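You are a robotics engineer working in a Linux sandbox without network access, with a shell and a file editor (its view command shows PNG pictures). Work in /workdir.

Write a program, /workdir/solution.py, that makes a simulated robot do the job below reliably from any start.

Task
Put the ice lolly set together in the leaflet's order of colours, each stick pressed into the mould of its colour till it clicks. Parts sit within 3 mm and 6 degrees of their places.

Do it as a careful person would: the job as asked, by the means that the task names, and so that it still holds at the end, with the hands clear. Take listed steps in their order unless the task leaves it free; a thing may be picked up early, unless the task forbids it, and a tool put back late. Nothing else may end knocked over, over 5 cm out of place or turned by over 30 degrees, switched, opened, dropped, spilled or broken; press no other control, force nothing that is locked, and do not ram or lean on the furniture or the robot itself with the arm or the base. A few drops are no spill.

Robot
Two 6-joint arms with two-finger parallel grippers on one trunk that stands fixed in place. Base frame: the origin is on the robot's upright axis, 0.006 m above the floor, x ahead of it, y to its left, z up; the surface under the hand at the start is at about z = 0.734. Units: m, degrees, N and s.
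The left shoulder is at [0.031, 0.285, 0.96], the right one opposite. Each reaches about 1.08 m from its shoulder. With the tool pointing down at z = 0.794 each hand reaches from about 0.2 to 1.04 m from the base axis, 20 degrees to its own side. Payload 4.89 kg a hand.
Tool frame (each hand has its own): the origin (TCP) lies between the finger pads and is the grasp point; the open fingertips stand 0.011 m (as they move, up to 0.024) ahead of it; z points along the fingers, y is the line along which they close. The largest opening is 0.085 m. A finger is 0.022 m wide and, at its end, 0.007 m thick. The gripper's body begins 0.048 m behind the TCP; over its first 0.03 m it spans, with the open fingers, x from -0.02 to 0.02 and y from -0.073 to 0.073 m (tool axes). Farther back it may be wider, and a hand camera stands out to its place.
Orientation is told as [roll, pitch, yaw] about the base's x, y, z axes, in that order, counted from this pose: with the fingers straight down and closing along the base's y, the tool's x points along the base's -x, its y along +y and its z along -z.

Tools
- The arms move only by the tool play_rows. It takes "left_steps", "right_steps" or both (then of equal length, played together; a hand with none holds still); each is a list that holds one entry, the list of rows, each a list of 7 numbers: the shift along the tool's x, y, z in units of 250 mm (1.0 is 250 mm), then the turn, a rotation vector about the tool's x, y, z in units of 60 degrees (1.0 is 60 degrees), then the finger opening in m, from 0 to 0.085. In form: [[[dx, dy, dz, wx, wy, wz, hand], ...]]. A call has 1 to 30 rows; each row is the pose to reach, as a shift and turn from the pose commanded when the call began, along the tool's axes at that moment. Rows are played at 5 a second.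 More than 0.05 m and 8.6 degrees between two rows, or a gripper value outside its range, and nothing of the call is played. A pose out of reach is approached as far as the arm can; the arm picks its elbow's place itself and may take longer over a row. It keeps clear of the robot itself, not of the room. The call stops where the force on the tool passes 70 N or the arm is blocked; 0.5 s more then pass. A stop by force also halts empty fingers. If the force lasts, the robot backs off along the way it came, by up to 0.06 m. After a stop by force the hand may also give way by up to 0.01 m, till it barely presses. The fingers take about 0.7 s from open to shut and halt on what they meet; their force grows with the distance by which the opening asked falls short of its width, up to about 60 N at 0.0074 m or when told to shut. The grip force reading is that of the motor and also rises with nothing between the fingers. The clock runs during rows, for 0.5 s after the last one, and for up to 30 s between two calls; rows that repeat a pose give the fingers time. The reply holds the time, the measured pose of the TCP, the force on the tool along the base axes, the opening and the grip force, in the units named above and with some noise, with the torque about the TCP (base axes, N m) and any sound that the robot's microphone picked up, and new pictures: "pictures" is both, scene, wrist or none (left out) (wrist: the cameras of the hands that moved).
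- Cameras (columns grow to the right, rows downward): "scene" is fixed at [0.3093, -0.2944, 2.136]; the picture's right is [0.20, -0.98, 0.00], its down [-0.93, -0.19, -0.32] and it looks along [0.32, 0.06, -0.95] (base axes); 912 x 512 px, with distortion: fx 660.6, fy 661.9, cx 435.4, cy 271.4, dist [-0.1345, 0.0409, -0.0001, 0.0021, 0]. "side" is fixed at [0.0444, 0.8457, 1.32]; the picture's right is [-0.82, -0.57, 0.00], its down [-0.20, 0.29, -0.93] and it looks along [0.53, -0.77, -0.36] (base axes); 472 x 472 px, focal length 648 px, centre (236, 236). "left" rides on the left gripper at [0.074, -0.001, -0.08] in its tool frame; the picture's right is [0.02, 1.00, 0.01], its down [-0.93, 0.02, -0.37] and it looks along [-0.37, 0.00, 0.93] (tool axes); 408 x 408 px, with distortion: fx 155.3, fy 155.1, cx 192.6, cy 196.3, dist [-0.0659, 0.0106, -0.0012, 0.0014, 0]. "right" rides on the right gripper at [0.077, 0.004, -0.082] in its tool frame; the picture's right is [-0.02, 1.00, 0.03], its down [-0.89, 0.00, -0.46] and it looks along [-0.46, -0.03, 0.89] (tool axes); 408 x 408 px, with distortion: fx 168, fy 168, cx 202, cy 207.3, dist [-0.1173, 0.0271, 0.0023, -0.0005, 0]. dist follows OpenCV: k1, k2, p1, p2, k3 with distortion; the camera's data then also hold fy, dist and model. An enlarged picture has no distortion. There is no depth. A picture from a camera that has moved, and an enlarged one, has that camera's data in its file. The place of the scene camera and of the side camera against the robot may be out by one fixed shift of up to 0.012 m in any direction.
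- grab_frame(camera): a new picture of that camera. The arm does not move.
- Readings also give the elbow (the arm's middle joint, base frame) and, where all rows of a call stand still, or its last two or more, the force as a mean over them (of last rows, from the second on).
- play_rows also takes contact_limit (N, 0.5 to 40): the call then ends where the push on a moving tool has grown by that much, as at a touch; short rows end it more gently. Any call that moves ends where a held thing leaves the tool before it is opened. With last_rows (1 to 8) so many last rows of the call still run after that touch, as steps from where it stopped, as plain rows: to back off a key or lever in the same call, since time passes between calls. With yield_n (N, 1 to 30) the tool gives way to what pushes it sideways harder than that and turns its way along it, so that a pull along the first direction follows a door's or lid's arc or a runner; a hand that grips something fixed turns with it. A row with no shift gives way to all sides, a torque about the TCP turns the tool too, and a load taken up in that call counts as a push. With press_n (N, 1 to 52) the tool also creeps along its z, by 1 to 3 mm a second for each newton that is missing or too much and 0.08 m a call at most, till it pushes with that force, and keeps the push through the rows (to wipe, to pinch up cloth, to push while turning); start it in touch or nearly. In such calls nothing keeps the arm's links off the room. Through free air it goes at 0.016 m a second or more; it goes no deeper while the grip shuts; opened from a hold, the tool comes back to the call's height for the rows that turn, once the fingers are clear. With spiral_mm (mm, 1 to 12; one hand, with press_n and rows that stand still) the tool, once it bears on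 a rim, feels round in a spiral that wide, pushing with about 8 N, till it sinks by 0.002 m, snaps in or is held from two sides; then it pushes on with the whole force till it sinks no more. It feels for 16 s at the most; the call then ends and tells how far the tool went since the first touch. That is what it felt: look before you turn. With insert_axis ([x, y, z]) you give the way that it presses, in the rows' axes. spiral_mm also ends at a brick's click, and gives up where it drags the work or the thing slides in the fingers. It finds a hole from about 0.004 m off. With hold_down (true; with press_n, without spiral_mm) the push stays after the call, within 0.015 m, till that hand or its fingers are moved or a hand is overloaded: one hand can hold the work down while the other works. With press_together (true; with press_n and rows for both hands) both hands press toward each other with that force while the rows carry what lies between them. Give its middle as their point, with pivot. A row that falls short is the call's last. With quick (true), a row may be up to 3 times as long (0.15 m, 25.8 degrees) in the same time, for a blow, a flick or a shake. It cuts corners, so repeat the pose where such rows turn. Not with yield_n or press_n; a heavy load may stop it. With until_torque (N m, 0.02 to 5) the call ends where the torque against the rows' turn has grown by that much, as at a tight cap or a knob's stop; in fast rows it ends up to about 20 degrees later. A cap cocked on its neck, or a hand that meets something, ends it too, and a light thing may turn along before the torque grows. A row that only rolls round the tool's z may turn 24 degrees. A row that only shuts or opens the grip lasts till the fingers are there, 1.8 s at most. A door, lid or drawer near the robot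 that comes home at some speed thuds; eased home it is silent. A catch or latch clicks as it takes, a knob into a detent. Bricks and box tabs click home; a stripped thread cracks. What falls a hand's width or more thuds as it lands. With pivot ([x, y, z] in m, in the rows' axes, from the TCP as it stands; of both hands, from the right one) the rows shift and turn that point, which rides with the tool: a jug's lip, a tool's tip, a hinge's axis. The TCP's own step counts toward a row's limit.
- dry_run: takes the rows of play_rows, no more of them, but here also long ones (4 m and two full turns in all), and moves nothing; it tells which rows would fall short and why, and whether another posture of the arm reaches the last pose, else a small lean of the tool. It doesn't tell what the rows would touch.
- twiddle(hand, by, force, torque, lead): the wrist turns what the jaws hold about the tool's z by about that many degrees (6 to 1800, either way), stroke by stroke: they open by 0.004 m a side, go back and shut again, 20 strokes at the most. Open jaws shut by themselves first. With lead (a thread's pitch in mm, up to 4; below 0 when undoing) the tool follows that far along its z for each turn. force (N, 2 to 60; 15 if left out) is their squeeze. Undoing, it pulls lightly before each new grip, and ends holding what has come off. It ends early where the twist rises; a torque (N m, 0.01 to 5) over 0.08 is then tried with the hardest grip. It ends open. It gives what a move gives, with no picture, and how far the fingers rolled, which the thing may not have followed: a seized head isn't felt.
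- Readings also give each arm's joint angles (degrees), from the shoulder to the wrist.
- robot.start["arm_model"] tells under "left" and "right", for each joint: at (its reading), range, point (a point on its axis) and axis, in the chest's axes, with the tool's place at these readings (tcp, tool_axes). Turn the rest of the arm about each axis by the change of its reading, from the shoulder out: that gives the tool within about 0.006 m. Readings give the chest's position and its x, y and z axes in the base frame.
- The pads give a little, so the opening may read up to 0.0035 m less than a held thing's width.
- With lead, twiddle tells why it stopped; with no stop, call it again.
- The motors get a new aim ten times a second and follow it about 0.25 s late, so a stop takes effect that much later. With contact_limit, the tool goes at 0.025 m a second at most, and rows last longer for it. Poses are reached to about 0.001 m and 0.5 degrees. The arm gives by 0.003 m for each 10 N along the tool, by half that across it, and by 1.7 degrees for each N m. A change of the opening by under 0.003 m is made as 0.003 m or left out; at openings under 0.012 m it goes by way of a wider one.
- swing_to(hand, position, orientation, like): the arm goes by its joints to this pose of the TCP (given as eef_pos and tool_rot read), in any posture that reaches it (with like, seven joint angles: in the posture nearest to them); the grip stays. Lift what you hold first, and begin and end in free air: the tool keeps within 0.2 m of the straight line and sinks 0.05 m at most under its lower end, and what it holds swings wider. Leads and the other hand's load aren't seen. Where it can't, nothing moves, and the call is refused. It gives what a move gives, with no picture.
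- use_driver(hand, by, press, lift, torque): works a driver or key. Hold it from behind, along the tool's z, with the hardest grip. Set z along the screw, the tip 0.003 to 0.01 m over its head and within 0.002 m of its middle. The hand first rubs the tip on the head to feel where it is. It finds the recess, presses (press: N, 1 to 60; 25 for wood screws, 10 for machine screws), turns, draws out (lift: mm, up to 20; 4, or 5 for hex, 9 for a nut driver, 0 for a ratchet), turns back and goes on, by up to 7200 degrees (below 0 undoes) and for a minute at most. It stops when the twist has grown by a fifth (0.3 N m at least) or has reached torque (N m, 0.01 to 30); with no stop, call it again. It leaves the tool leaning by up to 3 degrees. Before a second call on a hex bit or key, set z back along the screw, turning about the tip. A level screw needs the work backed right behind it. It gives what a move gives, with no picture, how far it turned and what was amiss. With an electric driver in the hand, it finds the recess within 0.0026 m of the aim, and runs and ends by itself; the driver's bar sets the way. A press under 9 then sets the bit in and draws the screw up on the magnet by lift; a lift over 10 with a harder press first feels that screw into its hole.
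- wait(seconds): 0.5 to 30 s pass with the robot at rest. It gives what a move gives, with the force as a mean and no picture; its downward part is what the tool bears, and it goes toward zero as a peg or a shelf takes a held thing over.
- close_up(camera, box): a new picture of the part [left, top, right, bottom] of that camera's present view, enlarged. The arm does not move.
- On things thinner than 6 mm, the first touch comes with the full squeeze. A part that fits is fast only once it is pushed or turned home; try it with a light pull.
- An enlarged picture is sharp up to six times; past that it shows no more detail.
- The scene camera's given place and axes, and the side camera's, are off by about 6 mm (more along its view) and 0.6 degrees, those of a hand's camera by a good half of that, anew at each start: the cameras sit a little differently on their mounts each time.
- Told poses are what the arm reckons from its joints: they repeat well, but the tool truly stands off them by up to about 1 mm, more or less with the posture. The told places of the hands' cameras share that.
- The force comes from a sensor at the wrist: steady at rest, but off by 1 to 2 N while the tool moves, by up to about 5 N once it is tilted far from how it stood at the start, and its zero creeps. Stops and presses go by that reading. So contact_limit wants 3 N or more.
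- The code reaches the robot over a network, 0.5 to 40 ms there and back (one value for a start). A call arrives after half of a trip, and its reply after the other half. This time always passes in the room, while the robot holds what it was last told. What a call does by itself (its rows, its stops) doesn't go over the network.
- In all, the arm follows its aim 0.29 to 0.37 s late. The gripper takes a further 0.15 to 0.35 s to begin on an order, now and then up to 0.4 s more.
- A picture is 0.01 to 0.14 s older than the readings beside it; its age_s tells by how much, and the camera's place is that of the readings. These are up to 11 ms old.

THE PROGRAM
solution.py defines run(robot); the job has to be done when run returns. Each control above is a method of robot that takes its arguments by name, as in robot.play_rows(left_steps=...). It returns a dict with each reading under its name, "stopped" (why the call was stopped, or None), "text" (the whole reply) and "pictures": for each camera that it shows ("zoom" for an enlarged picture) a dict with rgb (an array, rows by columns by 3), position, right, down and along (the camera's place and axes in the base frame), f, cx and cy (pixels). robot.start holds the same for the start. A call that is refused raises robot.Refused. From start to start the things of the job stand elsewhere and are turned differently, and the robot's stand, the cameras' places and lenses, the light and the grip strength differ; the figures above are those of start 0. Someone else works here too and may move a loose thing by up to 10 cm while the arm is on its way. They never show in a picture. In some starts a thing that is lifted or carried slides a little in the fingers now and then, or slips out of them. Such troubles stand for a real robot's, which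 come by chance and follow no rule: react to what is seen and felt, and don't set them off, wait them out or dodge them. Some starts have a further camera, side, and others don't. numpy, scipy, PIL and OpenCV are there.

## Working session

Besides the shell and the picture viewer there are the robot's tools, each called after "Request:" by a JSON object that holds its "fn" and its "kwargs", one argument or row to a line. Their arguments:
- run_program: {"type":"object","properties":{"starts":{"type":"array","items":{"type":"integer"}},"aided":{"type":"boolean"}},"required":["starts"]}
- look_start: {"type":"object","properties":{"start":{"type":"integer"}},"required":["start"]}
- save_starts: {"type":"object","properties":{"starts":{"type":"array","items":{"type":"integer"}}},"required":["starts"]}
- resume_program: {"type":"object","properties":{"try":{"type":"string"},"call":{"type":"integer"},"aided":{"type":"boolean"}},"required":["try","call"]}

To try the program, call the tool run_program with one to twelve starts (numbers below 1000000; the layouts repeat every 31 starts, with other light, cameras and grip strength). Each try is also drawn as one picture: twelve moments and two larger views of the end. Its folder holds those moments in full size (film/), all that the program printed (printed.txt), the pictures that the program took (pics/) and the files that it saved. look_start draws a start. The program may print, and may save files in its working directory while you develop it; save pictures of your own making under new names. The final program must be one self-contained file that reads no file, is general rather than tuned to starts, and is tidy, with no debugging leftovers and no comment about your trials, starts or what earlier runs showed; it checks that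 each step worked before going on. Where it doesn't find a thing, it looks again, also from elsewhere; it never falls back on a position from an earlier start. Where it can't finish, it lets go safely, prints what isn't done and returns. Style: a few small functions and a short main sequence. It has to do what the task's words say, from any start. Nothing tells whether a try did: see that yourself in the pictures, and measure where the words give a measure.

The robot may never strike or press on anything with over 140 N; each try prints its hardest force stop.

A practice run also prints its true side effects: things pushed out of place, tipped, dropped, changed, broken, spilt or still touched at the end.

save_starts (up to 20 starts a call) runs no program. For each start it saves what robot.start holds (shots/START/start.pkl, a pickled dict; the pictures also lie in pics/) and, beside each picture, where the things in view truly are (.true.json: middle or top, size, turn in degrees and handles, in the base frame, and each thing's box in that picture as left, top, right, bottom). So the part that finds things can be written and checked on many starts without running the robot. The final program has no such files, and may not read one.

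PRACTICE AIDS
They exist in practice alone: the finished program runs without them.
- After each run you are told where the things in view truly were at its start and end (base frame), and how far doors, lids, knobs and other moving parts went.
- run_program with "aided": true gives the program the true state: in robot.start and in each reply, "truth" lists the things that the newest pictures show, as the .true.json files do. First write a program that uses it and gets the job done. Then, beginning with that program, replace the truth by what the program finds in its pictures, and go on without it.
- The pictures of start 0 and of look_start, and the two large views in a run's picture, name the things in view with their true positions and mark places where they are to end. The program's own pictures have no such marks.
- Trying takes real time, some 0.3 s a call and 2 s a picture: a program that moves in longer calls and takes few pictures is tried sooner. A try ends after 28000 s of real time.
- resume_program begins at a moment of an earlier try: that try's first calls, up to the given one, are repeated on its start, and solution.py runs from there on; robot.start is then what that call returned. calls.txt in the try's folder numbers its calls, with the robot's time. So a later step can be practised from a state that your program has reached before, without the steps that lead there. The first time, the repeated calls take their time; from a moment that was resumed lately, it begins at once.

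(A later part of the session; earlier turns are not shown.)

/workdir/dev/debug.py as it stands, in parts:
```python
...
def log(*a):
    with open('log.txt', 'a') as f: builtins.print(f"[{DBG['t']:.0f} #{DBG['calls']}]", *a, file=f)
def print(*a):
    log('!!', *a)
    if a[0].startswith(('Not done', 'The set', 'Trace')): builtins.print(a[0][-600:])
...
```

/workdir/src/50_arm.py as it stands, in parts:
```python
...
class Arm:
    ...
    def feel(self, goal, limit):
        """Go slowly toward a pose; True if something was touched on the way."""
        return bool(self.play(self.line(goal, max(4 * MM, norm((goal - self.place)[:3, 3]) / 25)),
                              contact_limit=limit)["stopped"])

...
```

Request:
{"fn": "run_program", "kwargs": {
  "starts": [19,26,18,45,27,29,30,2,9,31,34,35],
  "aided": true
}}

```text
start 19: the program ran to its end; ended at 744 s after 424 calls; force stops 0; side effects: none; picture: runs/023_start19/film.png
truly, at the start (base frame, m): lolly stand middle [0.79, 0.163, 0.789], turned -84.0 degrees; lolly rack middle [0.828, 0.541, 0.768], turned -174.0 degrees; lolly mould middle [0.626, 0.514, 0.756], turned -23.0 degrees; lolly mould middle [0.945, 0.254, 0.787], turned 161.0 degrees; lolly mould middle [0.708, 0.338, 0.793], turned -18.0 degrees; lolly mould middle [0.76, 0.436, 0.793], turned 97.0 degrees; lolly mould middle [0.982, 0.47, 0.793], turned 12.0 degrees; lolly mould middle [0.844, 0.446, 0.793], turned 96.0 degrees; lolly stick middle [0.817, -0.198, 0.763], turned -50.0 degrees; lolly stick middle [0.848, 0.032, 0.774], turned 33.0 degrees; lolly stick middle [0.916, -0.194, 0.763], turned -33.0 degrees; lolly stick middle [0.747, -0.123, 0.765], turned -139.0 degrees; lolly stick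 middle [0.903, -0.137, 0.797], turned -84.0 degrees; lolly stick middle [0.895, -0.061, 0.797], turned -84.0 degrees; mould board middle [0.838, 0.45, 0.767], turned -84.0 degrees; red flannel middle [0.798, 0.689, 0.759], its own corners [[0.793, 0.687, 0.746], [0.883, 0.784, 0.748], [0.909, 0.605, 0.746], [0.658, 0.619, 0.746]], 50% lying open
truly, at the end (base frame, m): lolly stand middle [0.789, 0.163, 0.789], turned -84.0 degrees; lolly rack middle [0.79, 0.162, 0.823], turned 96.0 degrees; lolly mould middle [0.779, 0.261, 0.806], turned -84.0 degrees; lolly mould middle [0.783, 0.222, 0.806], turned -84.0 degrees; lolly mould middle [0.788, 0.182, 0.806], turned 96.0 degrees; lolly mould middle [0.792, 0.142, 0.806], turned -84.0 degrees; lolly mould middle [0.796, 0.103, 0.806], turned -84.0 degrees; lolly mould middle [0.8, 0.063, 0.806], turned -84.0 degrees; lolly stick middle [0.78, 0.261, 0.843], turned -85.0 degrees; lolly stick middle [0.783, 0.222, 0.844], turned 96.0 degrees; lolly stick middle [0.788, 0.182, 0.844], turned -85.0 degrees; lolly stick middle [0.793, 0.142, 0.843], turned 96.0 degrees; lolly stick middle [0.796, 0.103, 0.843], turned -84.0 degrees; lolly stick middle [0.8, 0.063, 0.843], turned -84.0 degrees
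truly, parts that move: brown carton left bottom flap turns from 90 (shut) to 0 (open) degrees: 0 at the start, 0 to 0 on the way, 0 at the end; brown carton front bottom flap turns from 90 (shut) to 0 (open) degrees: 0 at the start, 0 to 0 on the way, 0 at the end
The set is put together.

start 26: the program ran to its end; ended at 563 s after 301 calls; force stops 0; side effects: none; picture: runs/023_start26/film.png
truly, at the start (base frame, m): lolly stand middle [0.731, 0.105, 0.777], turned -153.0 degrees; lolly rack middle [0.87, 0.407, 0.757], turned 176.0 degrees; lolly mould middle [0.958, 0.108, 0.775], turned 71.0 degrees; lolly mould middle [0.88, -0.097, 0.775], turned 169.0 degrees; lolly mould middle [0.702, 0.335, 0.775], turned -114.0 degrees; lolly mould middle [0.786, 0.269, 0.781], turned 89.0 degrees; lolly mould middle [0.942, 0.184, 0.775], turned 111.0 degrees; lolly mould middle [0.864, 0.337, 0.781], turned 89.0 degrees; lolly stick middle [0.774, -0.127, 0.749], turned -32.0 degrees; lolly stick middle [0.784, -0.024, 0.749], turned 87.0 degrees; lolly stick middle [0.961, -0.361, 0.749], turned 169.0 degrees; lolly stick middle [0.945, -0.036, 0.749], turned 87.0 degrees; lolly stick middle [0.828, -0.203, 0.784], turned 81.0 degrees; lolly stick middle [0.818, -0.272, 0.784], turned 86.0 degrees; yellow t-shirt middle [0.787, -0.458, 0.768], its own corners (two of the hem, then the upper outer ends) [[0.706, -0.463, 0.736], [0.78, -0.449, 0.736], [0.829, -0.559, 0.735], [0.734, -0.386, 0.735]], the middle of its top edge [0.878, -0.485, 0.736], 20% lying open; stick board middle [0.818, -0.237, 0.757], turned -99.0 degrees
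truly, at the end (base frame, m): lolly stand middle [0.731, 0.105, 0.777], turned -153.0 degrees; lolly rack middle [0.731, 0.105, 0.807], turned -153.0 degrees; lolly mould middle [0.813, 0.147, 0.792], turned -153.0 degrees; lolly mould middle [0.781, 0.13, 0.792], turned -153.0 degrees; lolly mould middle [0.748, 0.114, 0.792], turned 28.0 degrees; lolly mould middle [0.716, 0.097, 0.792], turned -153.0 degrees; lolly mould middle [0.683, 0.08, 0.792], turned -153.0 degrees; lolly mould middle [0.651, 0.063, 0.792], turned -153.0 degrees; lolly stick middle [0.813, 0.147, 0.826], turned 27.0 degrees; lolly stick middle [0.781, 0.13, 0.826], turned 27.0 degrees; lolly stick middle [0.748, 0.114, 0.826], turned 28.0 degrees; lolly stick middle [0.716, 0.097, 0.826], turned 27.0 degrees; lolly stick middle [0.683, 0.08, 0.826], turned -153.0 degrees; lolly stick middle [0.651, 0.063, 0.826], turned -153.0 degrees
The set is put together.

start 18: the program ran to its end; ended at 579 s after 331 calls; force stops 0; side effects: none; picture: runs/023_start18/film.png
truly, at the start (base frame, m): lolly stand middle [0.702, 0.098, 0.776], turned -36.0 degrees; lolly rack middle [0.813, 0.487, 0.757], turned 1.0 degrees; lolly mould middle [0.911, 0.249, 0.774], turned 175.0 degrees; lolly mould middle [0.908, 0.075, 0.774], turned -25.0 degrees; lolly mould middle [0.748, 0.411, 0.779], turned 89.0 degrees; lolly mould middle [0.822, 0.409, 0.779], turned 86.0 degrees; lolly mould middle [1.002, 0.383, 0.774], turned 146.0 degrees; lolly mould middle [0.67, 0.372, 0.774], turned 20.0 degrees; lolly stick middle [0.735, -0.046, 0.749], turned -20.0 degrees; lolly stick middle [0.644, -0.08, 0.749], turned 106.0 degrees; lolly stick middle [0.937, -0.025,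 0.749], turned -50.0 degrees; lolly stick middle [0.839, -0.178, 0.783], turned -92.0 degrees; lolly stick middle [0.836, -0.111, 0.783], turned 93.0 degrees; lolly stick middle [0.842, -0.254, 0.749], turned -168.0 degrees; mould board middle [0.817, 0.414, 0.756], turned -91.0 degrees; red flannel middle [0.784, 0.646, 0.75], its own corners [[0.779, 0.645, 0.738], [0.875, 0.736, 0.739], [0.89, 0.556, 0.738], [0.64, 0.586, 0.738]], 50% lying open
truly, at the end (base frame, m): lolly stand middle [0.704, 0.095, 0.776], turned -36.0 degrees; lolly rack middle [0.705, 0.095, 0.806], turned -36.0 degrees; lolly mould middle [0.634, 0.148, 0.791], turned 144.0 degrees; lolly mould middle [0.662, 0.127, 0.791], turned -36.0 degrees; lolly mould middle [0.691, 0.106, 0.791], turned 144.0 degrees; lolly mould middle [0.719, 0.085, 0.791], turned 144.0 degrees; lolly mould middle [0.748, 0.064, 0.791], turned 143.0 degrees; lolly mould middle [0.775, 0.043, 0.791], turned -36.0 degrees; lolly stick middle [0.634, 0.148, 0.824], turned 144.0 degrees; lolly stick middle [0.663, 0.127, 0.824], turned 143.0 degrees; lolly stick middle [0.691, 0.106, 0.824], turned 144.0 degrees; lolly stick middle [0.72, 0.085, 0.824], turned 144.0 degrees; lolly stick middle [0.748, 0.064, 0.824], turned -37.0 degrees; lolly stick middle [0.775, 0.043, 0.824], turned 144.0 degrees
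The set is put together.

start 45: the program ran to its end; ended at 594 s after 345 calls; force stops 0; side effects: none; picture: runs/023_start45/film.png
truly, at the start (base frame, m): lolly stand middle [0.779, -0.032, 0.782], turned -91.0 degrees; lolly rack middle [0.882, 0.331, 0.761], turned -178.0 degrees; lolly mould middle [0.922, -0.023, 0.78], turned -178.0 degrees; lolly mould middle [0.885, -0.11, 0.78], turned -67.0 degrees; lolly mould middle [0.525, 0.25, 0.749], turned 144.0 degrees; lolly mould middle [0.791, 0.182, 0.787], turned -94.0 degrees; lolly mould middle [0.88, 0.251, 0.787], turned -94.0 degrees; lolly mould middle [0.69, 0.051, 0.78], turned -9.0 degrees; lolly stick middle [0.701, -0.203, 0.756], turned -153.0 degrees; lolly stick middle [0.843, -0.199, 0.753], turned 4.0 degrees; lolly stick middle [0.702, -0.374, 0.757], turned 169.0 degrees; lolly stick middle [0.814, -0.402, 0.751], turned 31.0 degrees; lolly stick middle [0.866, -0.259, 0.79], turned -94.0 degrees; lolly stick middle [0.861, -0.335, 0.79], turned -94.0 degrees; stick board middle [0.858, -0.297, 0.76], turned -94.0 degrees; yellow t-shirt middle [0.81, -0.53, 0.77], its own corners (two of the hem, then the upper outer ends) [[0.729, -0.535, 0.738], [0.803, -0.52, 0.738], [0.852, -0.631, 0.737], [0.757, -0.458, 0.737]], the middle of its top edge [0.9, -0.557, 0.738], 20% lying open
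truly, at the end (base frame, m): lolly stand middle [0.78, -0.032, 0.782], turned -91.0 degrees; lolly rack middle [0.78, -0.032, 0.816], turned -91.0 degrees; lolly mould middle [0.782, 0.068, 0.799], turned -90.0 degrees; lolly mould middle [0.78, 0.027, 0.799], turned 90.0 degrees; lolly mould middle [0.78, -0.013, 0.799], turned -91.0 degrees; lolly mould middle [0.78, -0.053, 0.799], turned 90.0 degrees; lolly mould middle [0.779, -0.092, 0.799], turned 89.0 degrees; lolly mould middle [0.779, -0.132, 0.799], turned 89.0 degrees; lolly stick middle [0.782, 0.068, 0.837], turned -90.0 degrees; lolly stick middle [0.781, 0.027, 0.837], turned -90.0 degrees; lolly stick middle [0.78, -0.013, 0.837], turned -91.0 degrees; lolly stick middle [0.78, -0.053, 0.837], turned 90.0 degrees; lolly stick middle [0.78, -0.092, 0.837], turned -90.0 degrees; lolly stick middle [0.78, -0.132, 0.837], turned -91.0 degrees
The set is put together.

start 27: the program ran to its end; ended at 673 s after 369 calls; force stops 0; side effects: none; picture: runs/023_start27/film.png
truly, at the start (base frame, m): lolly stand middle [0.757, -0.006, 0.777], turned -95.0 degrees; lolly rack middle [0.878, 0.361, 0.757], turned -5.0 degrees; lolly mould middle [0.868, 0.269, 0.781], turned -95.0 degrees; lolly mould middle [0.86, -0.013, 0.775], turned 136.0 degrees; lolly mould middle [0.696, 0.274, 0.775], turned -40.0 degrees; lolly mould middle [0.946, 0.081, 0.775], turned -17.0 degrees; lolly mould middle [0.868, 0.062, 0.775], turned 101.0 degrees; lolly mould middle [0.782, 0.204, 0.781], turned -95.0 degrees; lolly stick middle [0.939, -0.387, 0.748], turned -6.0 degrees; lolly stick middle [0.794, -0.316, 0.784], turned -105.0 degrees; lolly stick middle [0.881, -0.117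, 0.748], turned 17.0 degrees; lolly stick middle [0.678, -0.204, 0.755], turned -149.0 degrees; lolly stick middle [0.651, -0.28, 0.754], turned -153.0 degrees; lolly stick middle [0.807, -0.245, 0.784], turned -97.0 degrees; stick board middle [0.795, -0.279, 0.756], turned -101.0 degrees; yellow t-shirt middle [0.744, -0.512, 0.766], its own corners (two of the hem, then the upper outer ends) [[0.663, -0.511, 0.734], [0.738, -0.502, 0.734], [0.779, -0.615, 0.734], [0.695, -0.436, 0.734]], the middle of its top edge [0.833, -0.544, 0.735], 20% lying open
truly, at the end (base frame, m): lolly stand middle [0.757, -0.006, 0.777], turned -95.0 degrees; lolly rack middle [0.757, -0.007, 0.809], turned 85.0 degrees; lolly mould middle [0.765, 0.087, 0.793], turned 85.0 degrees; lolly mould middle [0.761, 0.05, 0.793], turned -95.0 degrees; lolly mould middle [0.758, 0.012, 0.793], turned 85.0 degrees; lolly mould middle [0.755, -0.026, 0.793], turned -95.0 degrees; lolly mould middle [0.752, -0.064, 0.793], turned -95.0 degrees; lolly mould middle [0.748, -0.102, 0.793], turned 85.0 degrees; lolly stick middle [0.765, 0.087, 0.828], turned -95.0 degrees; lolly stick middle [0.762, 0.05, 0.828], turned 85.0 degrees; lolly stick middle [0.759, 0.012, 0.829], turned -95.0 degrees; lolly stick middle [0.756, -0.026, 0.828], turned 85.0 degrees; lolly stick middle [0.752, -0.064, 0.828], turned -95.0 degrees; lolly stick middle [0.749, -0.102, 0.828], turned -95.0 degrees
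The set is put together.

start 29: the program ran to its end; ended at 713 s after 387 calls; force stops 0; side effects: none; picture: runs/023_start29/film.png
truly, at the start (base frame, m): lolly stand middle [0.711, -0.129, 0.779], turned -177.0 degrees; lolly rack middle [0.833, 0.269, 0.758], turned -2.0 degrees; lolly mould middle [0.751, 0.104, 0.783], turned 88.0 degrees; lolly mould middle [0.865, 0.013, 0.777], turned 112.0 degrees; lolly mould middle [0.589, 0.119, 0.746], turned 5.0 degrees; lolly mould middle [0.936, 0.01, 0.777], turned -58.0 degrees; lolly mould middle [0.77, 0.006, 0.777], turned -98.0 degrees; lolly mould middle [0.835, 0.175, 0.783], turned 88.0 degrees; lolly stick middle [0.939, -0.165, 0.75], turned 83.0 degrees; lolly stick middle [0.804, -0.41, 0.786], turned 91.0 degrees; lolly stick middle [0.937, -0.236, 0.75], turned -4.0 degrees; lolly stick middle [0.662, -0.411, 0.756], turned 89.0 degrees; lolly stick middle [0.652, -0.308, 0.754], turned -176.0 degrees; lolly stick middle [0.803, -0.337, 0.786], turned -92.0 degrees; stick board middle [0.799, -0.374, 0.757], turned -89.0 degrees; mould board middle [0.83, 0.18, 0.757], turned -92.0 degrees
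truly, at the end (base frame, m): lolly stand middle [0.712, -0.129, 0.779], turned -177.0 degrees; lolly rack middle [0.712, -0.129, 0.811], turned 3.0 degrees; lolly mould middle [0.809, -0.123, 0.795], turned 3.0 degrees; lolly mould middle [0.77, -0.125, 0.795], turned -177.0 degrees; lolly mould middle [0.732, -0.128, 0.795], turned 3.0 degrees; lolly mould middle [0.693, -0.129, 0.795], turned 3.0 degrees; lolly mould middle [0.655, -0.132, 0.795], turned 3.0 degrees; lolly mould middle [0.616, -0.135, 0.795], turned -177.0 degrees; lolly stick middle [0.809, -0.124, 0.831], turned -176.0 degrees; lolly stick middle [0.77, -0.125, 0.831], turned -177.0 degrees; lolly stick middle [0.732, -0.128, 0.832], turned 3.0 degrees; lolly stick middle [0.693, -0.129, 0.831], turned 3.0 degrees; lolly stick middle [0.655, -0.133, 0.831], turned 3.0 degrees; lolly stick middle [0.616, -0.135, 0.831], turned 4.0 degrees
The set is put together.

start 30: the program ran to its end; ended at 951 s after 598 calls; force stops 0; side effects: none; picture: runs/023_start30/film.png
truly, at the start (base frame, m): lolly stand middle [0.769, 0.008, 0.776], turned 36.0 degrees; lolly rack middle [0.863, 0.362, 0.757], turned 177.0 degrees; lolly mould middle [0.984, 0.1, 0.774], turned 16.0 degrees; lolly mould middle [0.855, 0.294, 0.78], turned 84.0 degrees; lolly mould middle [0.777, 0.302, 0.78], turned 84.0 degrees; lolly mould middle [0.933, -0.081, 0.774], turned 129.0 degrees; lolly mould middle [1.106, 0.276, 0.774], turned -171.0 degrees; lolly mould middle [0.714, 0.274, 0.78], turned -51.0 degrees; lolly stick middle [0.845, -0.201, 0.784], turned -93.0 degrees; lolly stick middle [0.767, -0.197, 0.784], turned -93.0 degrees; lolly stick middle [0.89, -0.332, 0.752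], turned -40.0 degrees; lolly stick middle [0.671, -0.186, 0.748], turned 153.0 degrees; lolly stick middle [0.841, -0.272, 0.784], turned -99.0 degrees; lolly stick middle [0.731, -0.329, 0.748], turned 156.0 degrees; stick board middle [0.838, -0.236, 0.756], turned -93.0 degrees; yellow t-shirt middle [0.804, -0.482, 0.767], its own corners (two of the hem, then the upper outer ends) [[0.724, -0.487, 0.735], [0.797, -0.472, 0.735], [0.846, -0.583, 0.734], [0.751, -0.409, 0.734]], the middle of its top edge [0.895, -0.509, 0.735], 20% lying open
truly, at the end (base frame, m): lolly stand middle [0.769, 0.008, 0.776], turned 36.0 degrees; lolly rack middle [0.77, 0.009, 0.808], turned 36.0 degrees; lolly mould middle [0.694, -0.045, 0.792], turned 36.0 degrees; lolly mould middle [0.724, -0.024, 0.792], turned 36.0 degrees; lolly mould middle [0.755, -0.003, 0.792], turned 36.0 degrees; lolly mould middle [0.784, 0.019, 0.792], turned -144.0 degrees; lolly mould middle [0.815, 0.041, 0.792], turned -144.0 degrees; lolly mould middle [0.845, 0.064, 0.792], turned -144.0 degrees; lolly stick middle [0.694, -0.045, 0.827], turned -144.0 degrees; lolly stick middle [0.724, -0.024, 0.827], turned -144.0 degrees; lolly stick middle [0.755, -0.003, 0.827], turned -144.0 degrees; lolly stick middle [0.784, 0.02, 0.827], turned -144.0 degrees; lolly stick middle [0.817, 0.039, 0.831], turned 36.0 degrees; lolly stick middle [0.845, 0.063, 0.827], turned -144.0 degrees
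Not done: red stick

start 2: the program ran to its end; ended at 553 s after 359 calls; force stops 0; side effects: none; picture: runs/023_start2/film.png
truly, at the start (base frame, m): lolly stand middle [0.776, -0.004, 0.781], turned 87.0 degrees; lolly rack middle [0.872, 0.365, 0.762], turned -1.0 degrees; lolly mould middle [0.876, -0.123, 0.779], turned 3.0 degrees; lolly mould middle [0.802, 0.282, 0.785], turned -87.0 degrees; lolly mould middle [0.879, 0.286, 0.785], turned -87.0 degrees; lolly mould middle [0.971, 0.15, 0.779], turned -168.0 degrees; lolly mould middle [0.956, 0.289, 0.785], turned -86.0 degrees; lolly mould middle [0.717, 0.269, 0.779], turned 69.0 degrees; lolly stick middle [0.714, -0.207, 0.759], turned 76.0 degrees; lolly stick middle [0.853, -0.2, 0.788], turned -90.0 degrees; lolly stick middle [0.936, -0.038, 0.753], turned -168.0 degrees; lolly stick middle [0.777, -0.27, 0.788], turned 93.0 degrees; lolly stick middle [0.854, -0.269, 0.788], turned 91.0 degrees; lolly stick middle [1.152, -0.271, 0.763], turned 21.0 degrees; stick board middle [0.849, -0.235, 0.761], turned -89.0 degrees; yellow t-shirt middle [0.814, -0.487, 0.772], its own corners (two of the hem, then the upper outer ends) [[0.733, -0.494, 0.74], [0.806, -0.478, 0.74], [0.858, -0.588, 0.74], [0.759, -0.416, 0.74]], the middle of its top edge [0.905, -0.512, 0.74], 20% lying open
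truly, at the end (base frame, m): lolly stand middle [0.776, -0.004, 0.781], turned 87.0 degrees; lolly rack middle [0.777, -0.004, 0.812], turned 87.0 degrees; lolly mould middle [0.772, -0.095, 0.796], turned 87.0 degrees; lolly mould middle [0.774, -0.059, 0.796], turned -93.0 degrees; lolly mould middle [0.776, -0.022, 0.796], turned -92.0 degrees; lolly mould middle [0.777, 0.014, 0.796], turned -92.0 degrees; lolly mould middle [0.779, 0.051, 0.796], turned -93.0 degrees; lolly mould middle [0.78, 0.088, 0.796], turned 87.0 degrees; lolly stick middle [0.773, -0.095, 0.83], turned 88.0 degrees; lolly stick middle [0.774, -0.059, 0.83], turned -92.0 degrees; lolly stick middle [0.777, -0.022, 0.83], turned -92.0 degrees; lolly stick middle [0.778, 0.014, 0.83], turned 88.0 degrees; lolly stick middle [0.779, 0.051, 0.83], turned 88.0 degrees; lolly stick middle [1.152, -0.271, 0.763], turned 21.0 degrees
Not done: purple stick

start 9: the program ran to its end; ended at 670 s after 369 calls; force stops 0; side effects: none; picture: runs/023_start9/film.png
truly, at the start (base frame, m): lolly stand middle [0.752, 0.061, 0.773], turned -78.0 degrees; lolly rack middle [0.852, 0.427, 0.753], turned 2.0 degrees; lolly mould middle [0.87, 0.108, 0.771], turned -96.0 degrees; lolly mould middle [0.909, 0.038, 0.771], turned 134.0 degrees; lolly mould middle [0.709, 0.308, 0.771], turned 8.0 degrees; lolly mould middle [0.652, 0.359, 0.751], turned 90.0 degrees; lolly mould middle [0.861, 0.338, 0.777], turned -91.0 degrees; lolly mould middle [0.956, 0.142, 0.771], turned -3.0 degrees; lolly stick middle [0.866, -0.088, 0.755], turned -123.0 degrees; lolly stick middle [0.708, -0.131, 0.75], turned 56.0 degrees; lolly stick middle [0.888, -0.055, 0.745], turned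 119.0 degrees; lolly stick middle [1.057, -0.187, 0.745], turned 22.0 degrees; lolly stick middle [0.85, -0.165, 0.78], turned 97.0 degrees; lolly stick middle [0.854, -0.234, 0.78], turned 90.0 degrees; mould board middle [0.856, 0.343, 0.752], turned -88.0 degrees; stick board middle [0.847, -0.2, 0.752], turned -87.0 degrees
truly, at the end (base frame, m): lolly stand middle [0.753, 0.06, 0.773], turned -78.0 degrees; lolly rack middle [0.753, 0.059, 0.804], turned -78.0 degrees; lolly mould middle [0.735, 0.149, 0.788], turned 102.0 degrees; lolly mould middle [0.741, 0.114, 0.788], turned -78.0 degrees; lolly mould middle [0.75, 0.077, 0.788], turned -78.0 degrees; lolly mould middle [0.756, 0.042, 0.788], turned 102.0 degrees; lolly mould middle [0.764, 0.005, 0.788], turned 102.0 degrees; lolly mould middle [0.772, -0.03, 0.788], turned -78.0 degrees; lolly stick middle [0.734, 0.149, 0.823], turned -79.0 degrees; lolly stick middle [0.742, 0.114, 0.823], turned 102.0 degrees; lolly stick middle [0.749, 0.077, 0.823], turned 102.0 degrees; lolly stick middle [0.757, 0.042, 0.823], turned 102.0 degrees; lolly stick middle [0.765, 0.005, 0.823], turned 102.0 degrees; lolly stick middle [0.772, -0.03, 0.823], turned 101.0 degrees
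The set is put together.

start 31: the program ran to its end; ended at 634 s after 346 calls; force stops 0; side effects: none; picture: runs/023_start31/film.png
truly, at the start (base frame, m): lolly stand middle [0.695, -0.17, 0.776], turned 135.0 degrees; lolly rack middle [0.87, 0.17, 0.757], turned 170.0 degrees; lolly mould middle [0.859, -0.208, 0.774], turned -122.0 degrees; lolly mould middle [0.96, -0.089, 0.746], turned 94.0 degrees; lolly mould middle [0.692, 0.122, 0.746], turned 105.0 degrees; lolly mould middle [0.779, 0.029, 0.78], turned 86.0 degrees; lolly mould middle [0.86, 0.092, 0.78], turned 86.0 degrees; lolly mould middle [0.936, 0.087, 0.78], turned 86.0 degrees; lolly stick middle [0.586, -0.385, 0.749], turned 87.0 degrees; lolly stick middle [0.674, -0.352, 0.749], turned 75.0 degrees; lolly stick middle [0.881, -0.305, 0.749], turned -174.0 degrees; lolly stick middle [0.955, -0.536, 0.749], turned -75.0 degrees; lolly stick middle [0.792, -0.486, 0.783], turned -92.0 degrees; lolly stick middle [0.795, -0.416, 0.783], turned -92.0 degrees; stick board middle [0.789, -0.451, 0.756], turned -92.0 degrees
truly, at the end (base frame, m): lolly stand middle [0.695, -0.17, 0.776], turned 135.0 degrees; lolly rack middle [0.695, -0.171, 0.807], turned 135.0 degrees; lolly mould middle [0.759, -0.235, 0.791], turned -45.0 degrees; lolly mould middle [0.733, -0.209, 0.791], turned -46.0 degrees; lolly mould middle [0.708, -0.184, 0.791], turned 134.0 degrees; lolly mould middle [0.683, -0.158, 0.791], turned 135.0 degrees; lolly mould middle [0.657, -0.132, 0.791], turned 135.0 degrees; lolly mould middle [0.632, -0.107, 0.791], turned 135.0 degrees; lolly stick middle [0.759, -0.235, 0.825], turned -45.0 degrees; lolly stick middle [0.733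, -0.209, 0.825], turned 134.0 degrees; lolly stick middle [0.708, -0.184, 0.825], turned 135.0 degrees; lolly stick middle [0.683, -0.158, 0.825], turned -46.0 degrees; lolly stick middle [0.656, -0.132, 0.825], turned -45.0 degrees; lolly stick middle [0.632, -0.107, 0.825], turned -46.0 degrees
The set is put together.

start 34: the program ran to its end; ended at 519 s after 299 calls; force stops 0; side effects: none; picture: runs/023_start34/film.png
truly, at the start (base frame, m): lolly stand middle [0.758, -0.034, 0.788], turned 166.0 degrees; lolly rack middle [0.871, 0.343, 0.77], turned 169.0 degrees; lolly mould middle [0.707, 0.308, 0.786], turned -50.0 degrees; lolly mould middle [1.056, 0.219, 0.786], turned -61.0 degrees; lolly mould middle [0.798, 0.29, 0.792], turned 79.0 degrees; lolly mould middle [0.777, 0.127, 0.786], turned 16.0 degrees; lolly mould middle [0.776, 0.069, 0.786], turned -97.0 degrees; lolly mould middle [0.87, 0.276, 0.792], turned -101.0 degrees; lolly stick middle [0.885, 0.073, 0.762], turned -49.0 degrees; lolly stick middle [0.794, -0.314, 0.795], turned 100.0 degrees; lolly stick middle [0.985, -0.353, 0.762], turned 133.0 degrees; lolly stick middle [0.665, -0.138, 0.762], turned -18.0 degrees; lolly stick middle [0.739, -0.153, 0.762], turned -77.0 degrees; lolly stick middle [0.782, -0.247, 0.795], turned 100.0 degrees; stick board middle [0.784, -0.282, 0.769], turned -80.0 degrees; yellow t-shirt middle [0.74, -0.498, 0.781], its own corners (two of the hem, then the upper outer ends) [[0.66, -0.497, 0.749], [0.734, -0.488, 0.749], [0.776, -0.601, 0.748], [0.692, -0.422, 0.748]], the middle of its top edge [0.829, -0.531, 0.749], 20% lying open
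truly, at the end (base frame, m): lolly stand middle [0.758, -0.034, 0.788], turned 166.0 degrees; lolly rack middle [0.759, -0.034, 0.818], turned 166.0 degrees; lolly mould middle [0.844, -0.056, 0.803], turned -14.0 degrees; lolly mould middle [0.81, -0.048, 0.803], turned -14.0 degrees; lolly mould middle [0.776, -0.039, 0.803], turned -14.0 degrees; lolly mould middle [0.742, -0.03, 0.803], turned -14.0 degrees; lolly mould middle [0.708, -0.021, 0.803], turned 166.0 degrees; lolly mould middle [0.674, -0.013, 0.803], turned 166.0 degrees; lolly stick middle [0.844, -0.056, 0.836], turned -14.0 degrees; lolly stick middle [0.81, -0.048, 0.836], turned 166.0 degrees; lolly stick middle [0.776, -0.04, 0.836], turned -15.0 degrees; lolly stick middle [0.742, -0.031, 0.836], turned -15.0 degrees; lolly stick middle [0.708, -0.021, 0.836], turned -15.0 degrees; lolly stick middle [0.674, -0.013, 0.836], turned 165.0 degrees
The set is put together.

start 35: the program ran to its end; ended at 701 s after 423 calls; force stops 0; side effects: none; picture: runs/023_start35/film.png
truly, at the start (base frame, m): lolly stand middle [0.744, 0.11, 0.776], turned -87.0 degrees; lolly rack middle [0.818, 0.485, 0.756], turned 3.0 degrees; lolly mould middle [0.863, 0.073, 0.774], turned -113.0 degrees; lolly mould middle [0.827, 0.391, 0.78], turned 94.0 degrees; lolly mould middle [0.588, 0.397, 0.754], turned -81.0 degrees; lolly mould middle [0.944, 0.184, 0.774], turned 121.0 degrees; lolly mould middle [0.949, 0.243, 0.774], turned -97.0 degrees; lolly mould middle [0.748, 0.314, 0.78], turned 93.0 degrees; lolly stick middle [0.635, -0.07, 0.747], turned -135.0 degrees; lolly stick middle [0.836, -0.115, 0.784], turned 95.0 degrees; lolly stick middle [0.852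, -0.261, 0.747], turned -31.0 degrees; lolly stick middle [0.843, -0.188, 0.784], turned 92.0 degrees; lolly stick middle [0.806, -0.063, 0.751], turned 39.0 degrees; lolly stick middle [0.697, -0.21, 0.752], turned 68.0 degrees; stick board middle [0.834, -0.152, 0.755], turned -85.0 degrees
truly, at the end (base frame, m): lolly stand middle [0.744, 0.11, 0.776], turned -87.0 degrees; lolly rack middle [0.743, 0.11, 0.809], turned -87.0 degrees; lolly mould middle [0.739, 0.207, 0.793], turned 93.0 degrees; lolly mould middle [0.74, 0.168, 0.793], turned -87.0 degrees; lolly mould middle [0.742, 0.129, 0.793], turned 93.0 degrees; lolly mould middle [0.744, 0.09, 0.793], turned 93.0 degrees; lolly mould middle [0.747, 0.052, 0.793], turned 92.0 degrees; lolly mould middle [0.748, 0.012, 0.793], turned -87.0 degrees; lolly stick middle [0.739, 0.207, 0.829], turned 93.0 degrees; lolly stick middle [0.741, 0.168, 0.829], turned 93.0 degrees; lolly stick middle [0.742, 0.129, 0.829], turned -88.0 degrees; lolly stick middle [0.744, 0.09, 0.829], turned -87.0 degrees; lolly stick middle [0.747, 0.052, 0.829], turned 92.0 degrees; lolly stick middle [0.748, 0.013, 0.83], turned 93.0 degrees
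The set is put together.
```

```bash
cd /workdir && dev/tr 023; grep -n "red stick" runs/023_start30/log.txt | head -3 | cut -c1-120
```

```text
== 023_start18
  purple stick: the purple stick is not home #309
== 023_start19
  purple mould: the right arm finds no clear way #120
  green stick: the green stick slipped out of the fingers #348
== 023_start2
  orange mould: the orange mould slipped out of the fingers #93
  purple stick: no hand can get at the purple stick #289 #302 #314 #326 #339 #351
== 023_start26
== 023_start27
  yellow stick: the fingers met something on the way to the yellow stick #253
  yellow stick: the fingers shut to 0.0 mm, not on the yellow stick #276
== 023_start29
  yellow stick: the yellow stick is not home #288 #317
== 023_start30
  red stick: the red stick is not home #299
  red stick: the red stick is not where it was #316 #365 #417 #468 #514
  purple stick: the purple stick slipped out of the fingers #545
== 023_start31
== 023_start34
== 023_start35
  calibration: the cameras disagree about where things stand #34
  yellow stick: the yellow stick slipped out of the fingers #222
  purple stick: the purple stick is not seen in the other hand #378
== 023_start45
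  purple mould: the purple mould slipped out of the fingers #136
== 023_start9
  green stick: the green stick is not seen in the other hand #189
9:[44 #55] found [('green stick', 0.84, 0.1), ('blue stick', 0.84, 0.0), ('orange stick', 0.81, 0.0), ('purple stick', 0
149:[483 #276] plan red stick right top w11 skew 0 lean 0 cost 0.0 slant 1 room [0. 6.] 0.3s
150:[487 #278] follow right red stick True 0.88 moved [-0.3  0.7  2.8] err [0.5 0.5 0.4] tilt 0/0 d62
```

```bash
cd /workdir && dev/lg 023 30 276 345 170; echo; dev/lg 023 29 255 345 170
```

```text
[483 #276] plan red stick right top w11 skew 0 lean 0 cost 0.0 slant 1 room [0. 6.] 0.3s
[487 #278] follow right red stick True 0.88 moved [-0.3 0.7 2.8] err [0.5 0.5 0.4] tilt 0/0 d62
[487 #278] plan red stick right top w11 skew 0 lean 0 cost 0.0 slant 0 room [0. 6.] 0.2s
[495 #282] gripped 11.2/11.2
[503 #286] held 0.6 slid [-4.7 0.1 -0.7 0. 1.9 0.1] err [-2.5 3. -3.6] tilt 2/0 d63
[503 #287] stand True 0.75 moved [0. -0.2 -0.1] d64
[510 #289] . right {cl 5} [817.8 38.5 871.8] F [-0.7 0.5 1.2] g 0.0112 r17 force on the tool chan 
[510 #289] feel True [0.4 -0.2 2.9]
[512 #290] . right {'press_n': 25} [819.5 36.3 869.8] F [-0.1 -4.5 25.6] g 0.0112 
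[514 #291] . right {'press_n': 34} [819.8 36.4 869.4] F [-0.3 -6.9 34.2] g 0.0112 
[520 #292] . right {'press_n': 30} [820. 36.4 869.5] F [-0.7 -4.9 29.1] g 0.0112 
[522 #293] . right {'press_n': 43} [819.9 36.2 869.3] F [-2. -7.5 42.3] g 0.0112 
[524 #294] . right {'press_n': 52} [820. 36.3 869.2] F [-3.3 -8.3 51. ] g 0.0112 
[530 #295] . right {'press_n': 40} [819.9 36.2 869.1] F [-2.9 -6. 40.4] g 0.0112 
[532 #296] . right {'press_n': 52} [819.9 36.5 868.9] F [-4.3 -8.9 52.1] g 0.0112 
[534 #297] . right {'press_n': 6} [818.9 37.5 870.6] F [1.2 0.7 6.2] g 0.0112 
[534 #297] press False [0.7 -1.6 1.7]
[537 #299] !! red stick: the red stick is not home
[544 #304] stand True 0.72 moved [0.4 -0.5 0.5] d65
[544 #308] surveyed, missing [] level 0.7338 size 0.9771
[551 #311] follow left red stick True 0.78 moved [0. -0.6 2.2] err [-3.3 3. -0.8] tilt 3/11 d66
[551 #311] plan red stick left top w11 skew 0 lean 0 cost 0.0 slant 3 room [0. 6.] 0.4s
[560 #313] follow left red stick True 0.75 moved [30.6 -21.6 -69.2] err [27.3 -18.6 -70. ] tilt 95/11 d67
[560 #313] plan red stick left top w11 skew -12 lean 70 cost 5.1 slant 43 room [0.7 6. ] 5.1s
[580 #316] follow left red stick False 0.34 moved [0. 0. 0.] err [27.3 -18.6 -70. ] tilt 95/11 d68
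[580 #316] !! red stick: the red stick is not where it was
[592 #321] stand True 0.71 moved [-0.1 0.1 0.3] d69

[452 #257] gripped 10.0/10.2
[455 #258] hand over top w12 skew 0 lean 0 cost 0.0 slants 50 50 0.6s
[460 #260] held 0.61 slid [0.3 -0.1 0.1 0.1 -0.6 -0.2] err [0. 1.3 0.7] tilt 49/49 d58
[464 #262] taker sees 0.78 [0.4 -0.2 0.3 -0.2 0.2 0.2] err [-0.4 0.8 1. ] tilt 49/49 d59
[471 #266] gripped 11.6/11.7
[484 #272] held 0.78 slid [-2.6 -0.2 1.2 -0.2 0.3 0.1] err [-0.6 0. -0.2] tilt 0/1 d60
[484 #273] stand True 0.67 moved [-0.1 -0.1 0.6] d61
[489 #275] . left {cl 5} [692.1 -135. 896. ] F [0. 0.4 -1. ] g 0.0116 r12 force on the tool chan 
[489 #275] feel True [0.4 0.8 19.5]
[491 #276] . left {'press_n': 25} [692.9 -135.8 879.6] F [-2.9 0.1 22.5] g 0.0116 
[493 #277] . left {'press_n': 25} [693.2 -136. 879.4] F [-1.7 1.7 24.2] g 0.0116 
[495 #278] . left {'press_n': 34} [693.3 -134.9 872.7] F [-3.2 2.7 28.6] g 0.0116 
[497 #279] . left {'press_n': 34} [693.3 -134.5 869.7] F [-4.3 5.4 35. ] g 0.0116 
[499 #280] . left {'press_n': 34} [693.4 -134.6 869.7] F [-4. 5.5 33.4] g 0.0116 
[505 #281] . left {'press_n': 30} [693.6 -134.7 869.7] F [-3.5 5.7 29.7] g 0.0116 
[507 #282] . left {'press_n': 43} [693.7 -134.6 869.5] F [-5.4 7. 42.3] g 0.0116 
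[509 #283] . left {'press_n': 52} [693.7 -134.7 869.4] F [-4.9 8.3 52.3] g 0.0116 
[514 #284] . left {'press_n': 40} [693.7 -134.7 869.4] F [-5. 4.8 39.7] g 0.0116 
[516 #285] . left {'press_n': 52} [693.7 -134.6 869.3] F [-4.7 6.4 51.7] g 0.0116 
[518 #286] . left {'press_n': 6} [693.7 -135. 869.6] F [0.2 1.2 6.2] g 0.0116 
[518 #286] press False [-1.2 0.8 -7. ]
[521 #288] !! yellow stick: the yellow stick is not home
[528 #293] stand True 0.76 moved [-0.5 0.3 0.2] d62
[528 #298] surveyed, missing [] level 0.7340 size 1.0155
[533 #300] follow right yellow stick False 0.68 moved [0. 0. 0.] err [-0.3 0.6 -2.8] tilt 2/10 d63
[533 #300] plan yellow stick right top w12 skew 0 lean 0 cost 0.0 slant 2 room [0. 6.] 0.8s
[548 #302] follow right yellow stick True 0.85 moved [-0.5 -0. 9.6] err [-0.7 0.6 6.8] tilt 3/10 d64
[548 #302] plan yellow stick right top w12 skew 0 lean 0 cost 0.0 slant 3 room [0. 6.] 0.4s
[561 #306] gripped 12.0/11.7
[563 #307] . right {'press_n': 25} [693.1 -129.6 886.9] F [-2.4 -1.1 24. ] g 0.012 
[565 #308] . right {'press_n': 34} [693.5 -129.4 886. ] F [-4.6 -0.6 33.1] g 0.012 
[571 #309] . right {'press_n': 30} [693.6 -129.2 885.8] F [-3.8 0.7 28.9] g 0.012 
[573 #310] . right {'press_n': 43} [693.4 -128.7 871. ] F [-3.8 0.5 31.7] g 0.0116 
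[575 #311] . right {'press_n': 43} [693.5 -128.9 869.9] F [-7.3 -0.8 42. ] g 0.0116 
[577 #312] . right {'press_n': 52} [693.4 -128.8 869.8] F [-7. -1.3 52.1] g 0.0116 
[582 #313] . right {'press_n': 40} [693.6 -128.9 869.8] F [-5.8 -0.6 40.3] g 0.0116 
[584 #314] . right {'press_n': 52} [693.6 -128.8 869.7] F [-5.3 -1. 52.1] g 0.0116 
[586 #315] . right {'press_n': 6} [693.4 -129.4 870. ] F [1.5 2.5 5.5] g 0.0116 
[586 #315] press False [-1.5 -2. -5.6]
[589 #317] !! yellow stick: the yellow stick is not home
[593 #321] stand True 0.74 moved [-0. -0. 0.1] d65
[593 #326] surveyed, missing [] level 0.7340 size 1.0155
[599 #328] follow right yellow stick True 0.76 moved [-0.2 0.8 0.9] err [-0.5 0.2 0.6] tilt 4/5 d66
[599 #328] plan yellow stick right top w12 skew 0 lean 0 cost 0.0 slant 4 room [0. 6.] 0.9s
[603 #330] follow right yellow stick True 0.72 moved [0.3 -0.3 0.3] err [-0.2 -0.1 0.9] tilt 5/5 d67
[603 #330] plan yellow stick right top w12 skew 0 lean 0 cost 0.0 slant 5 room [0. 6.] 0.8s
[610 #334] gripped 11.6/11.7
[612 #335] . right {'press_n': 25} [692.7 -125.6 875.8] F [-3. 0.2 24.7] g 0.0116 snap
[614 #336] . right {'press_n': 6} [692.6 -125.8 875.9] F [1.1 1.8 5.1] g 0.0116 
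[614 #336] press True [-0.9 -5.7 0.2]
[617 #338] plan green stick right low w10 skew 0 lean 110 cost 0.0 slant 10 room [0.4 3. ] 0.3s
[620 #340] follow right green stick True 0.8 moved [0.6 0.6 -0.2] err [-0.5 -0. 0.2] tilt 107/107 d68
[620 #340] plan green stick right low w10 skew 0 lean 110 cost 0.0 slant 8 room [0.3 3. ] 0.2s
[627 #344] gripped 10.4/10.2
[629 #345] hand over top w12 skew 0 lean 0 cost 0.0 slants 60 50 0.7s
```

```bash
cd /workdir && dev/sh 023 30 3 0.8 63 64 66 && cp v/a.jpg v/b.jpg && dev/sh 023 29 3 0.8 60 61 63 64 66 67
```

```text
(no output)
```

View /workdir/v/b.jpg

```text
The path /workdir/v/b.jpg does not exist. Please provide a valid path.
```

View /workdir/v/a.jpg

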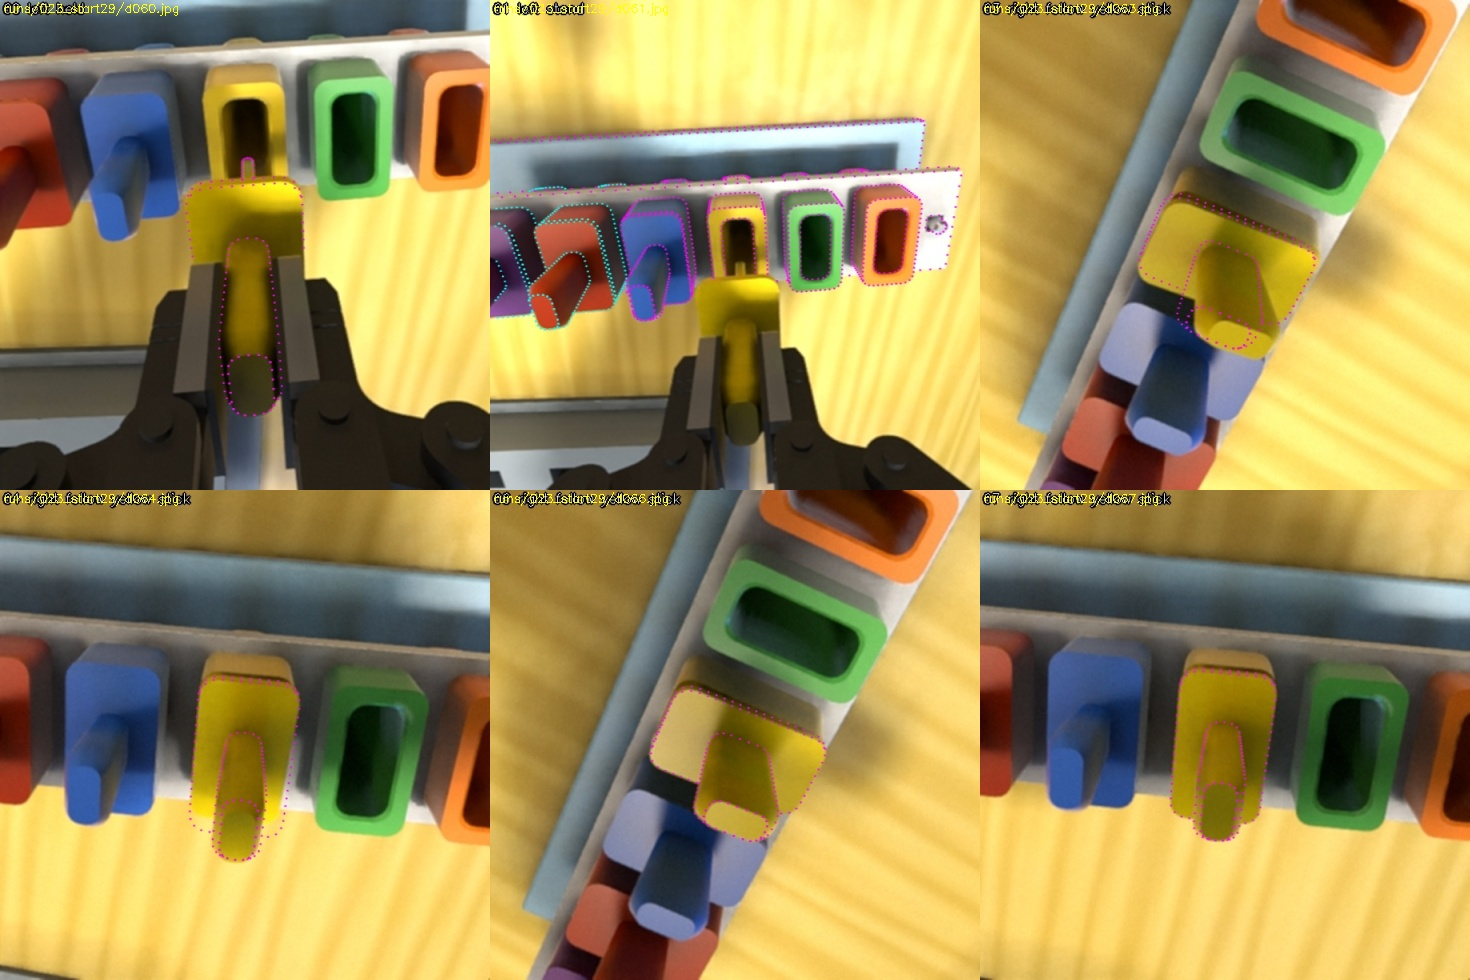

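```bash
cd /workdir && cat > dev/presses.py <<'E'
import re,glob,sys,numpy as np
def nums(s): return [float(x) for x in re.findall(r'-?\d+\.?\d*',s)]
for d in sorted(sum([glob.glob(f'runs/{r}_start*') for r in sys.argv[1:]],[])):
    out=[];cur=None;held=None;seq=[];z0=None
    for l in open(d+'/log.txt'):
        b=l.split('] ',1)[1] if '] ' in l else ''
        if b.startswith('plan '): cur=b.split()[1:3]; seq=[]; feel=None
        if not cur or cur[1]!='stick': continue
        if b.startswith(' held'): held=nums(b)
        if b.startswith('  .') and 'contact' in b: z0=nums(b.split('}')[1])[2]
        if b.startswith(' feel'): feel=nums(b); seq=[f"f{feel[2]:.0f}"]
        if 'press_n' in b and "': 6}" not in b:
            n=nums(b); seq.append(f"{n[0]:.0f}:{(n[3]-z0+feel[2]) if feel else 0:.0f}"+('*' if 'snap' in b else ''))
        if b.startswith(' press'): out.append(' '.join(seq[:5])+('' if 'True' in b else ' FAIL'))
    print(d[5:],' | '.join(out))
E
python3 dev/presses.py 021 023 | cut -c1-260
```

```text
021_start11 f23 25:-0* | f24 25:0* | f24 25:0* | f24 25:-0* | f23 25:-0* | f23 25:-1*
021_start17 f24 25:1* | f23 25:2 25:1* | f22 25:4 25:0* | f29 25:6 25:-0* | f21 25:-1* | f22 25:1 25:-1*
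021_start18 f20 25:0* | f21 25:0* | f21 25:-0* | f21 25:-0* | f20 25:-2 25:-5*
021_start19 
021_start20 f23 25:-0* | f23 25:-0* | f24 25:-1* | f24 25:0* | f23 25:-0* | f24 25:-0*
021_start21 f23 25:-1* | f22 25:-1* | f23 25:-1* | f23 25:-0* | f-1 | f23 25:-1*
021_start22 f21 25:-0* | f21 25:0* | f21 25:0* | f0 | f22 25:1* | f21 25:0*
021_start23 f31 25:7 25:0* | f30 25:14 25:-1* | f26 25:14 25:-1* | f31 25:20 25:11 25:2* | f30 25:16 25:3 25:-0* | f30 25:16 25:0*
021_start24 f24 25:0* | f22 25:-0* | f24 25:1* | f24 25:1* | f0 | f24 25:0*
021_start25 f22 25:-0* | f21 25:-0* | f20 25:-1* | f0 | f22 25:-1* | f21 25:-1*
021_start26 f-0 | f-0 | f-0 | f0 | f-0 | f-0
021_start45 f4 25:1 25:0 34:-0 43:-3 FAIL | f5 25:0* | f1 | f0 | f-0 | f-0
023_start18 f29 25:3 25:-4* | f22 25:1* | f21 25:1* | f21 25:0* | f21 25:-0* | f7 25:5 34:5 30:5 43:4 FAIL | 25:0*
023_start19 f22 25:-1* | f24 25:1* | f24 25:0* | f4 25:-0* | f23 25:-0* | f0
023_start2 f22 25:0* | f1 | f22 25:2* | f1 | f1
023_start26 f0 | f1 | f0 | f0 | f-2 | f-1
023_start27 f30 25:6 25:0* | f23 25:2 25:0* | f23 25:2* | f25 25:5 25:1* | f23 25:6 25:1* | f23 25:3 25:0*
023_start29 f23 25:0* | f25 25:0* | f24 25:2* | f20 25:3 25:3 34:-4 34:-7 FAIL | 25:0 34:0 30:0 43:0 43:0 FAIL | 25:0* | f23 25:-0* | f29 25:6 25:-1*
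023_start30 f21 25:-0* | f21 25:-1* | f23 25:1* | f29 25:7 25:0* | f3 25:1 34:1 30:1 43:0 FAIL | f22 25:0*
023_start31 f1 | f0 | f1 | f0 | f-0 | f0
023_start34 f21 25:1* | f20 25:0* | f18 25:1* | f19 25:-1* | f-0 | f-1
023_start35 f24 25:0* | f23 25:-0* | f23 25:-0* | f23 25:1* | f23 25:0* | f23 25:2*
023_start45 f0 | f1 | f0 | f1 | f0 | f6 25:0*
023_start9 f-0 25:-7* | f28 25:4 25:-9* | f29 25:8 25:-10* | f29 25:6 25:-10* | f22 25:-0 25:-8* | f28 25:5 25:-9*
```

```bash
cd /workdir && dev/lg 023 18 280 331 150; dev/sh 023 30 3 0.7 63 64 66
```

```text
[475 #281] gripped 9.2/9.3
[477 #282] hand over top w11 skew 0 lean 0 cost 0.0 slants 50 50 0.6s
[482 #284] held 0.83 slid [-0.2 0.3 -0. 0.2 -0. 0.2] err [0.2 0.7 1.2] tilt 50/50 d65
[487 #286] taker sees 0.77 [-1.1 0.4 -0.6 0.2 0.2 -0.1] err [-0.1 1.7 0.9] tilt 50/50 d66
[493 #290] gripped 10.8/10.7
[508 #296] held 0.75 slid [-0. 0. 0.1 0. -0.2 0.1] err [0.1 -0.3 1. ] tilt 0/0 d67
[508 #297] stand True 0.68 moved [-0.3 0.2 0.2] d68
[515 #299] . left {cl 5} [775.7 47.7 871.4] F [-0.3 -0.4 1.5] g 0.0108 r17 force on the tool chan 
[515 #299] feel True [-0.2 0.8 6.9]
[517 #300] . left {'press_n': 25} [777.1 48.3 869.4] F [-0.9 3.8 24.9] g 0.0108 
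[519 #301] . left {'press_n': 34} [777.3 48.3 869.3] F [-2.9 4.3 32.5] g 0.0108 
[525 #302] . left {'press_n': 30} [777.6 46.4 869. ] F [-1.6 2.5 30.4] g 0.0108 
[527 #303] . left {'press_n': 43} [777.6 46.3 868.9] F [-2. 2. 42.8] g 0.0108 
[529 #304] . left {'press_n': 52} [777.6 46.3 868.8] F [-3.3 1.1 51.6] g 0.0108 
[534 #305] . left {'press_n': 40} [777.6 45.4 868.3] F [-2.7 -0.5 40.8] g 0.0108 
[536 #306] . left {'press_n': 52} [777.5 45.3 868.2] F [-2.3 -1.4 51.3] g 0.0108 
[538 #307] . left {'press_n': 6} [776.9 46.3 868.7] F [1.6 -1.6 5.2] g 0.0108 
[538 #307] press False [1.6 0.3 4.2]
[542 #309] !! purple stick: the purple stick is not home
[548 #314] stand True 0.74 moved [1.5 -2.8 -0.7] d69
[548 #317] surveyed, missing [] level 0.7346 size 0.9299
[554 #319] follow left purple stick True 0.81 moved [0.1 0.3 1.2] err [0.3 -0.2 -0.2] tilt 5/5 d70
[554 #319] plan purple stick left top w11 skew 0 lean 0 cost 0.0 slant 5 room [0.1 6. ] 1.0s
[558 #321] follow left purple stick True 0.78 moved [-0. -0.2 0.5] err [0.3 -0.3 0.3] tilt 5/5 d71
[558 #321] plan purple stick left top w11 skew 0 lean 0 cost 0.0 slant 5 room [0. 6.] 0.6s
[566 #325] gripped 10.8/10.7
[568 #326] . left {'press_n': 25} [773.2 39.8 865.7] F [-4.9 -1. 23.8] g 0.0108 snap
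[570 #327] . left {'press_n': 6} [773.1 39.7 865.7] F [-1.3 -1.2 7. ] g 0.0108 
[570 #327] press True [-0.4 -5.4 2. ]
[579 #331] !! The set is put together.
[579 #331] cpu 56.072474916
```

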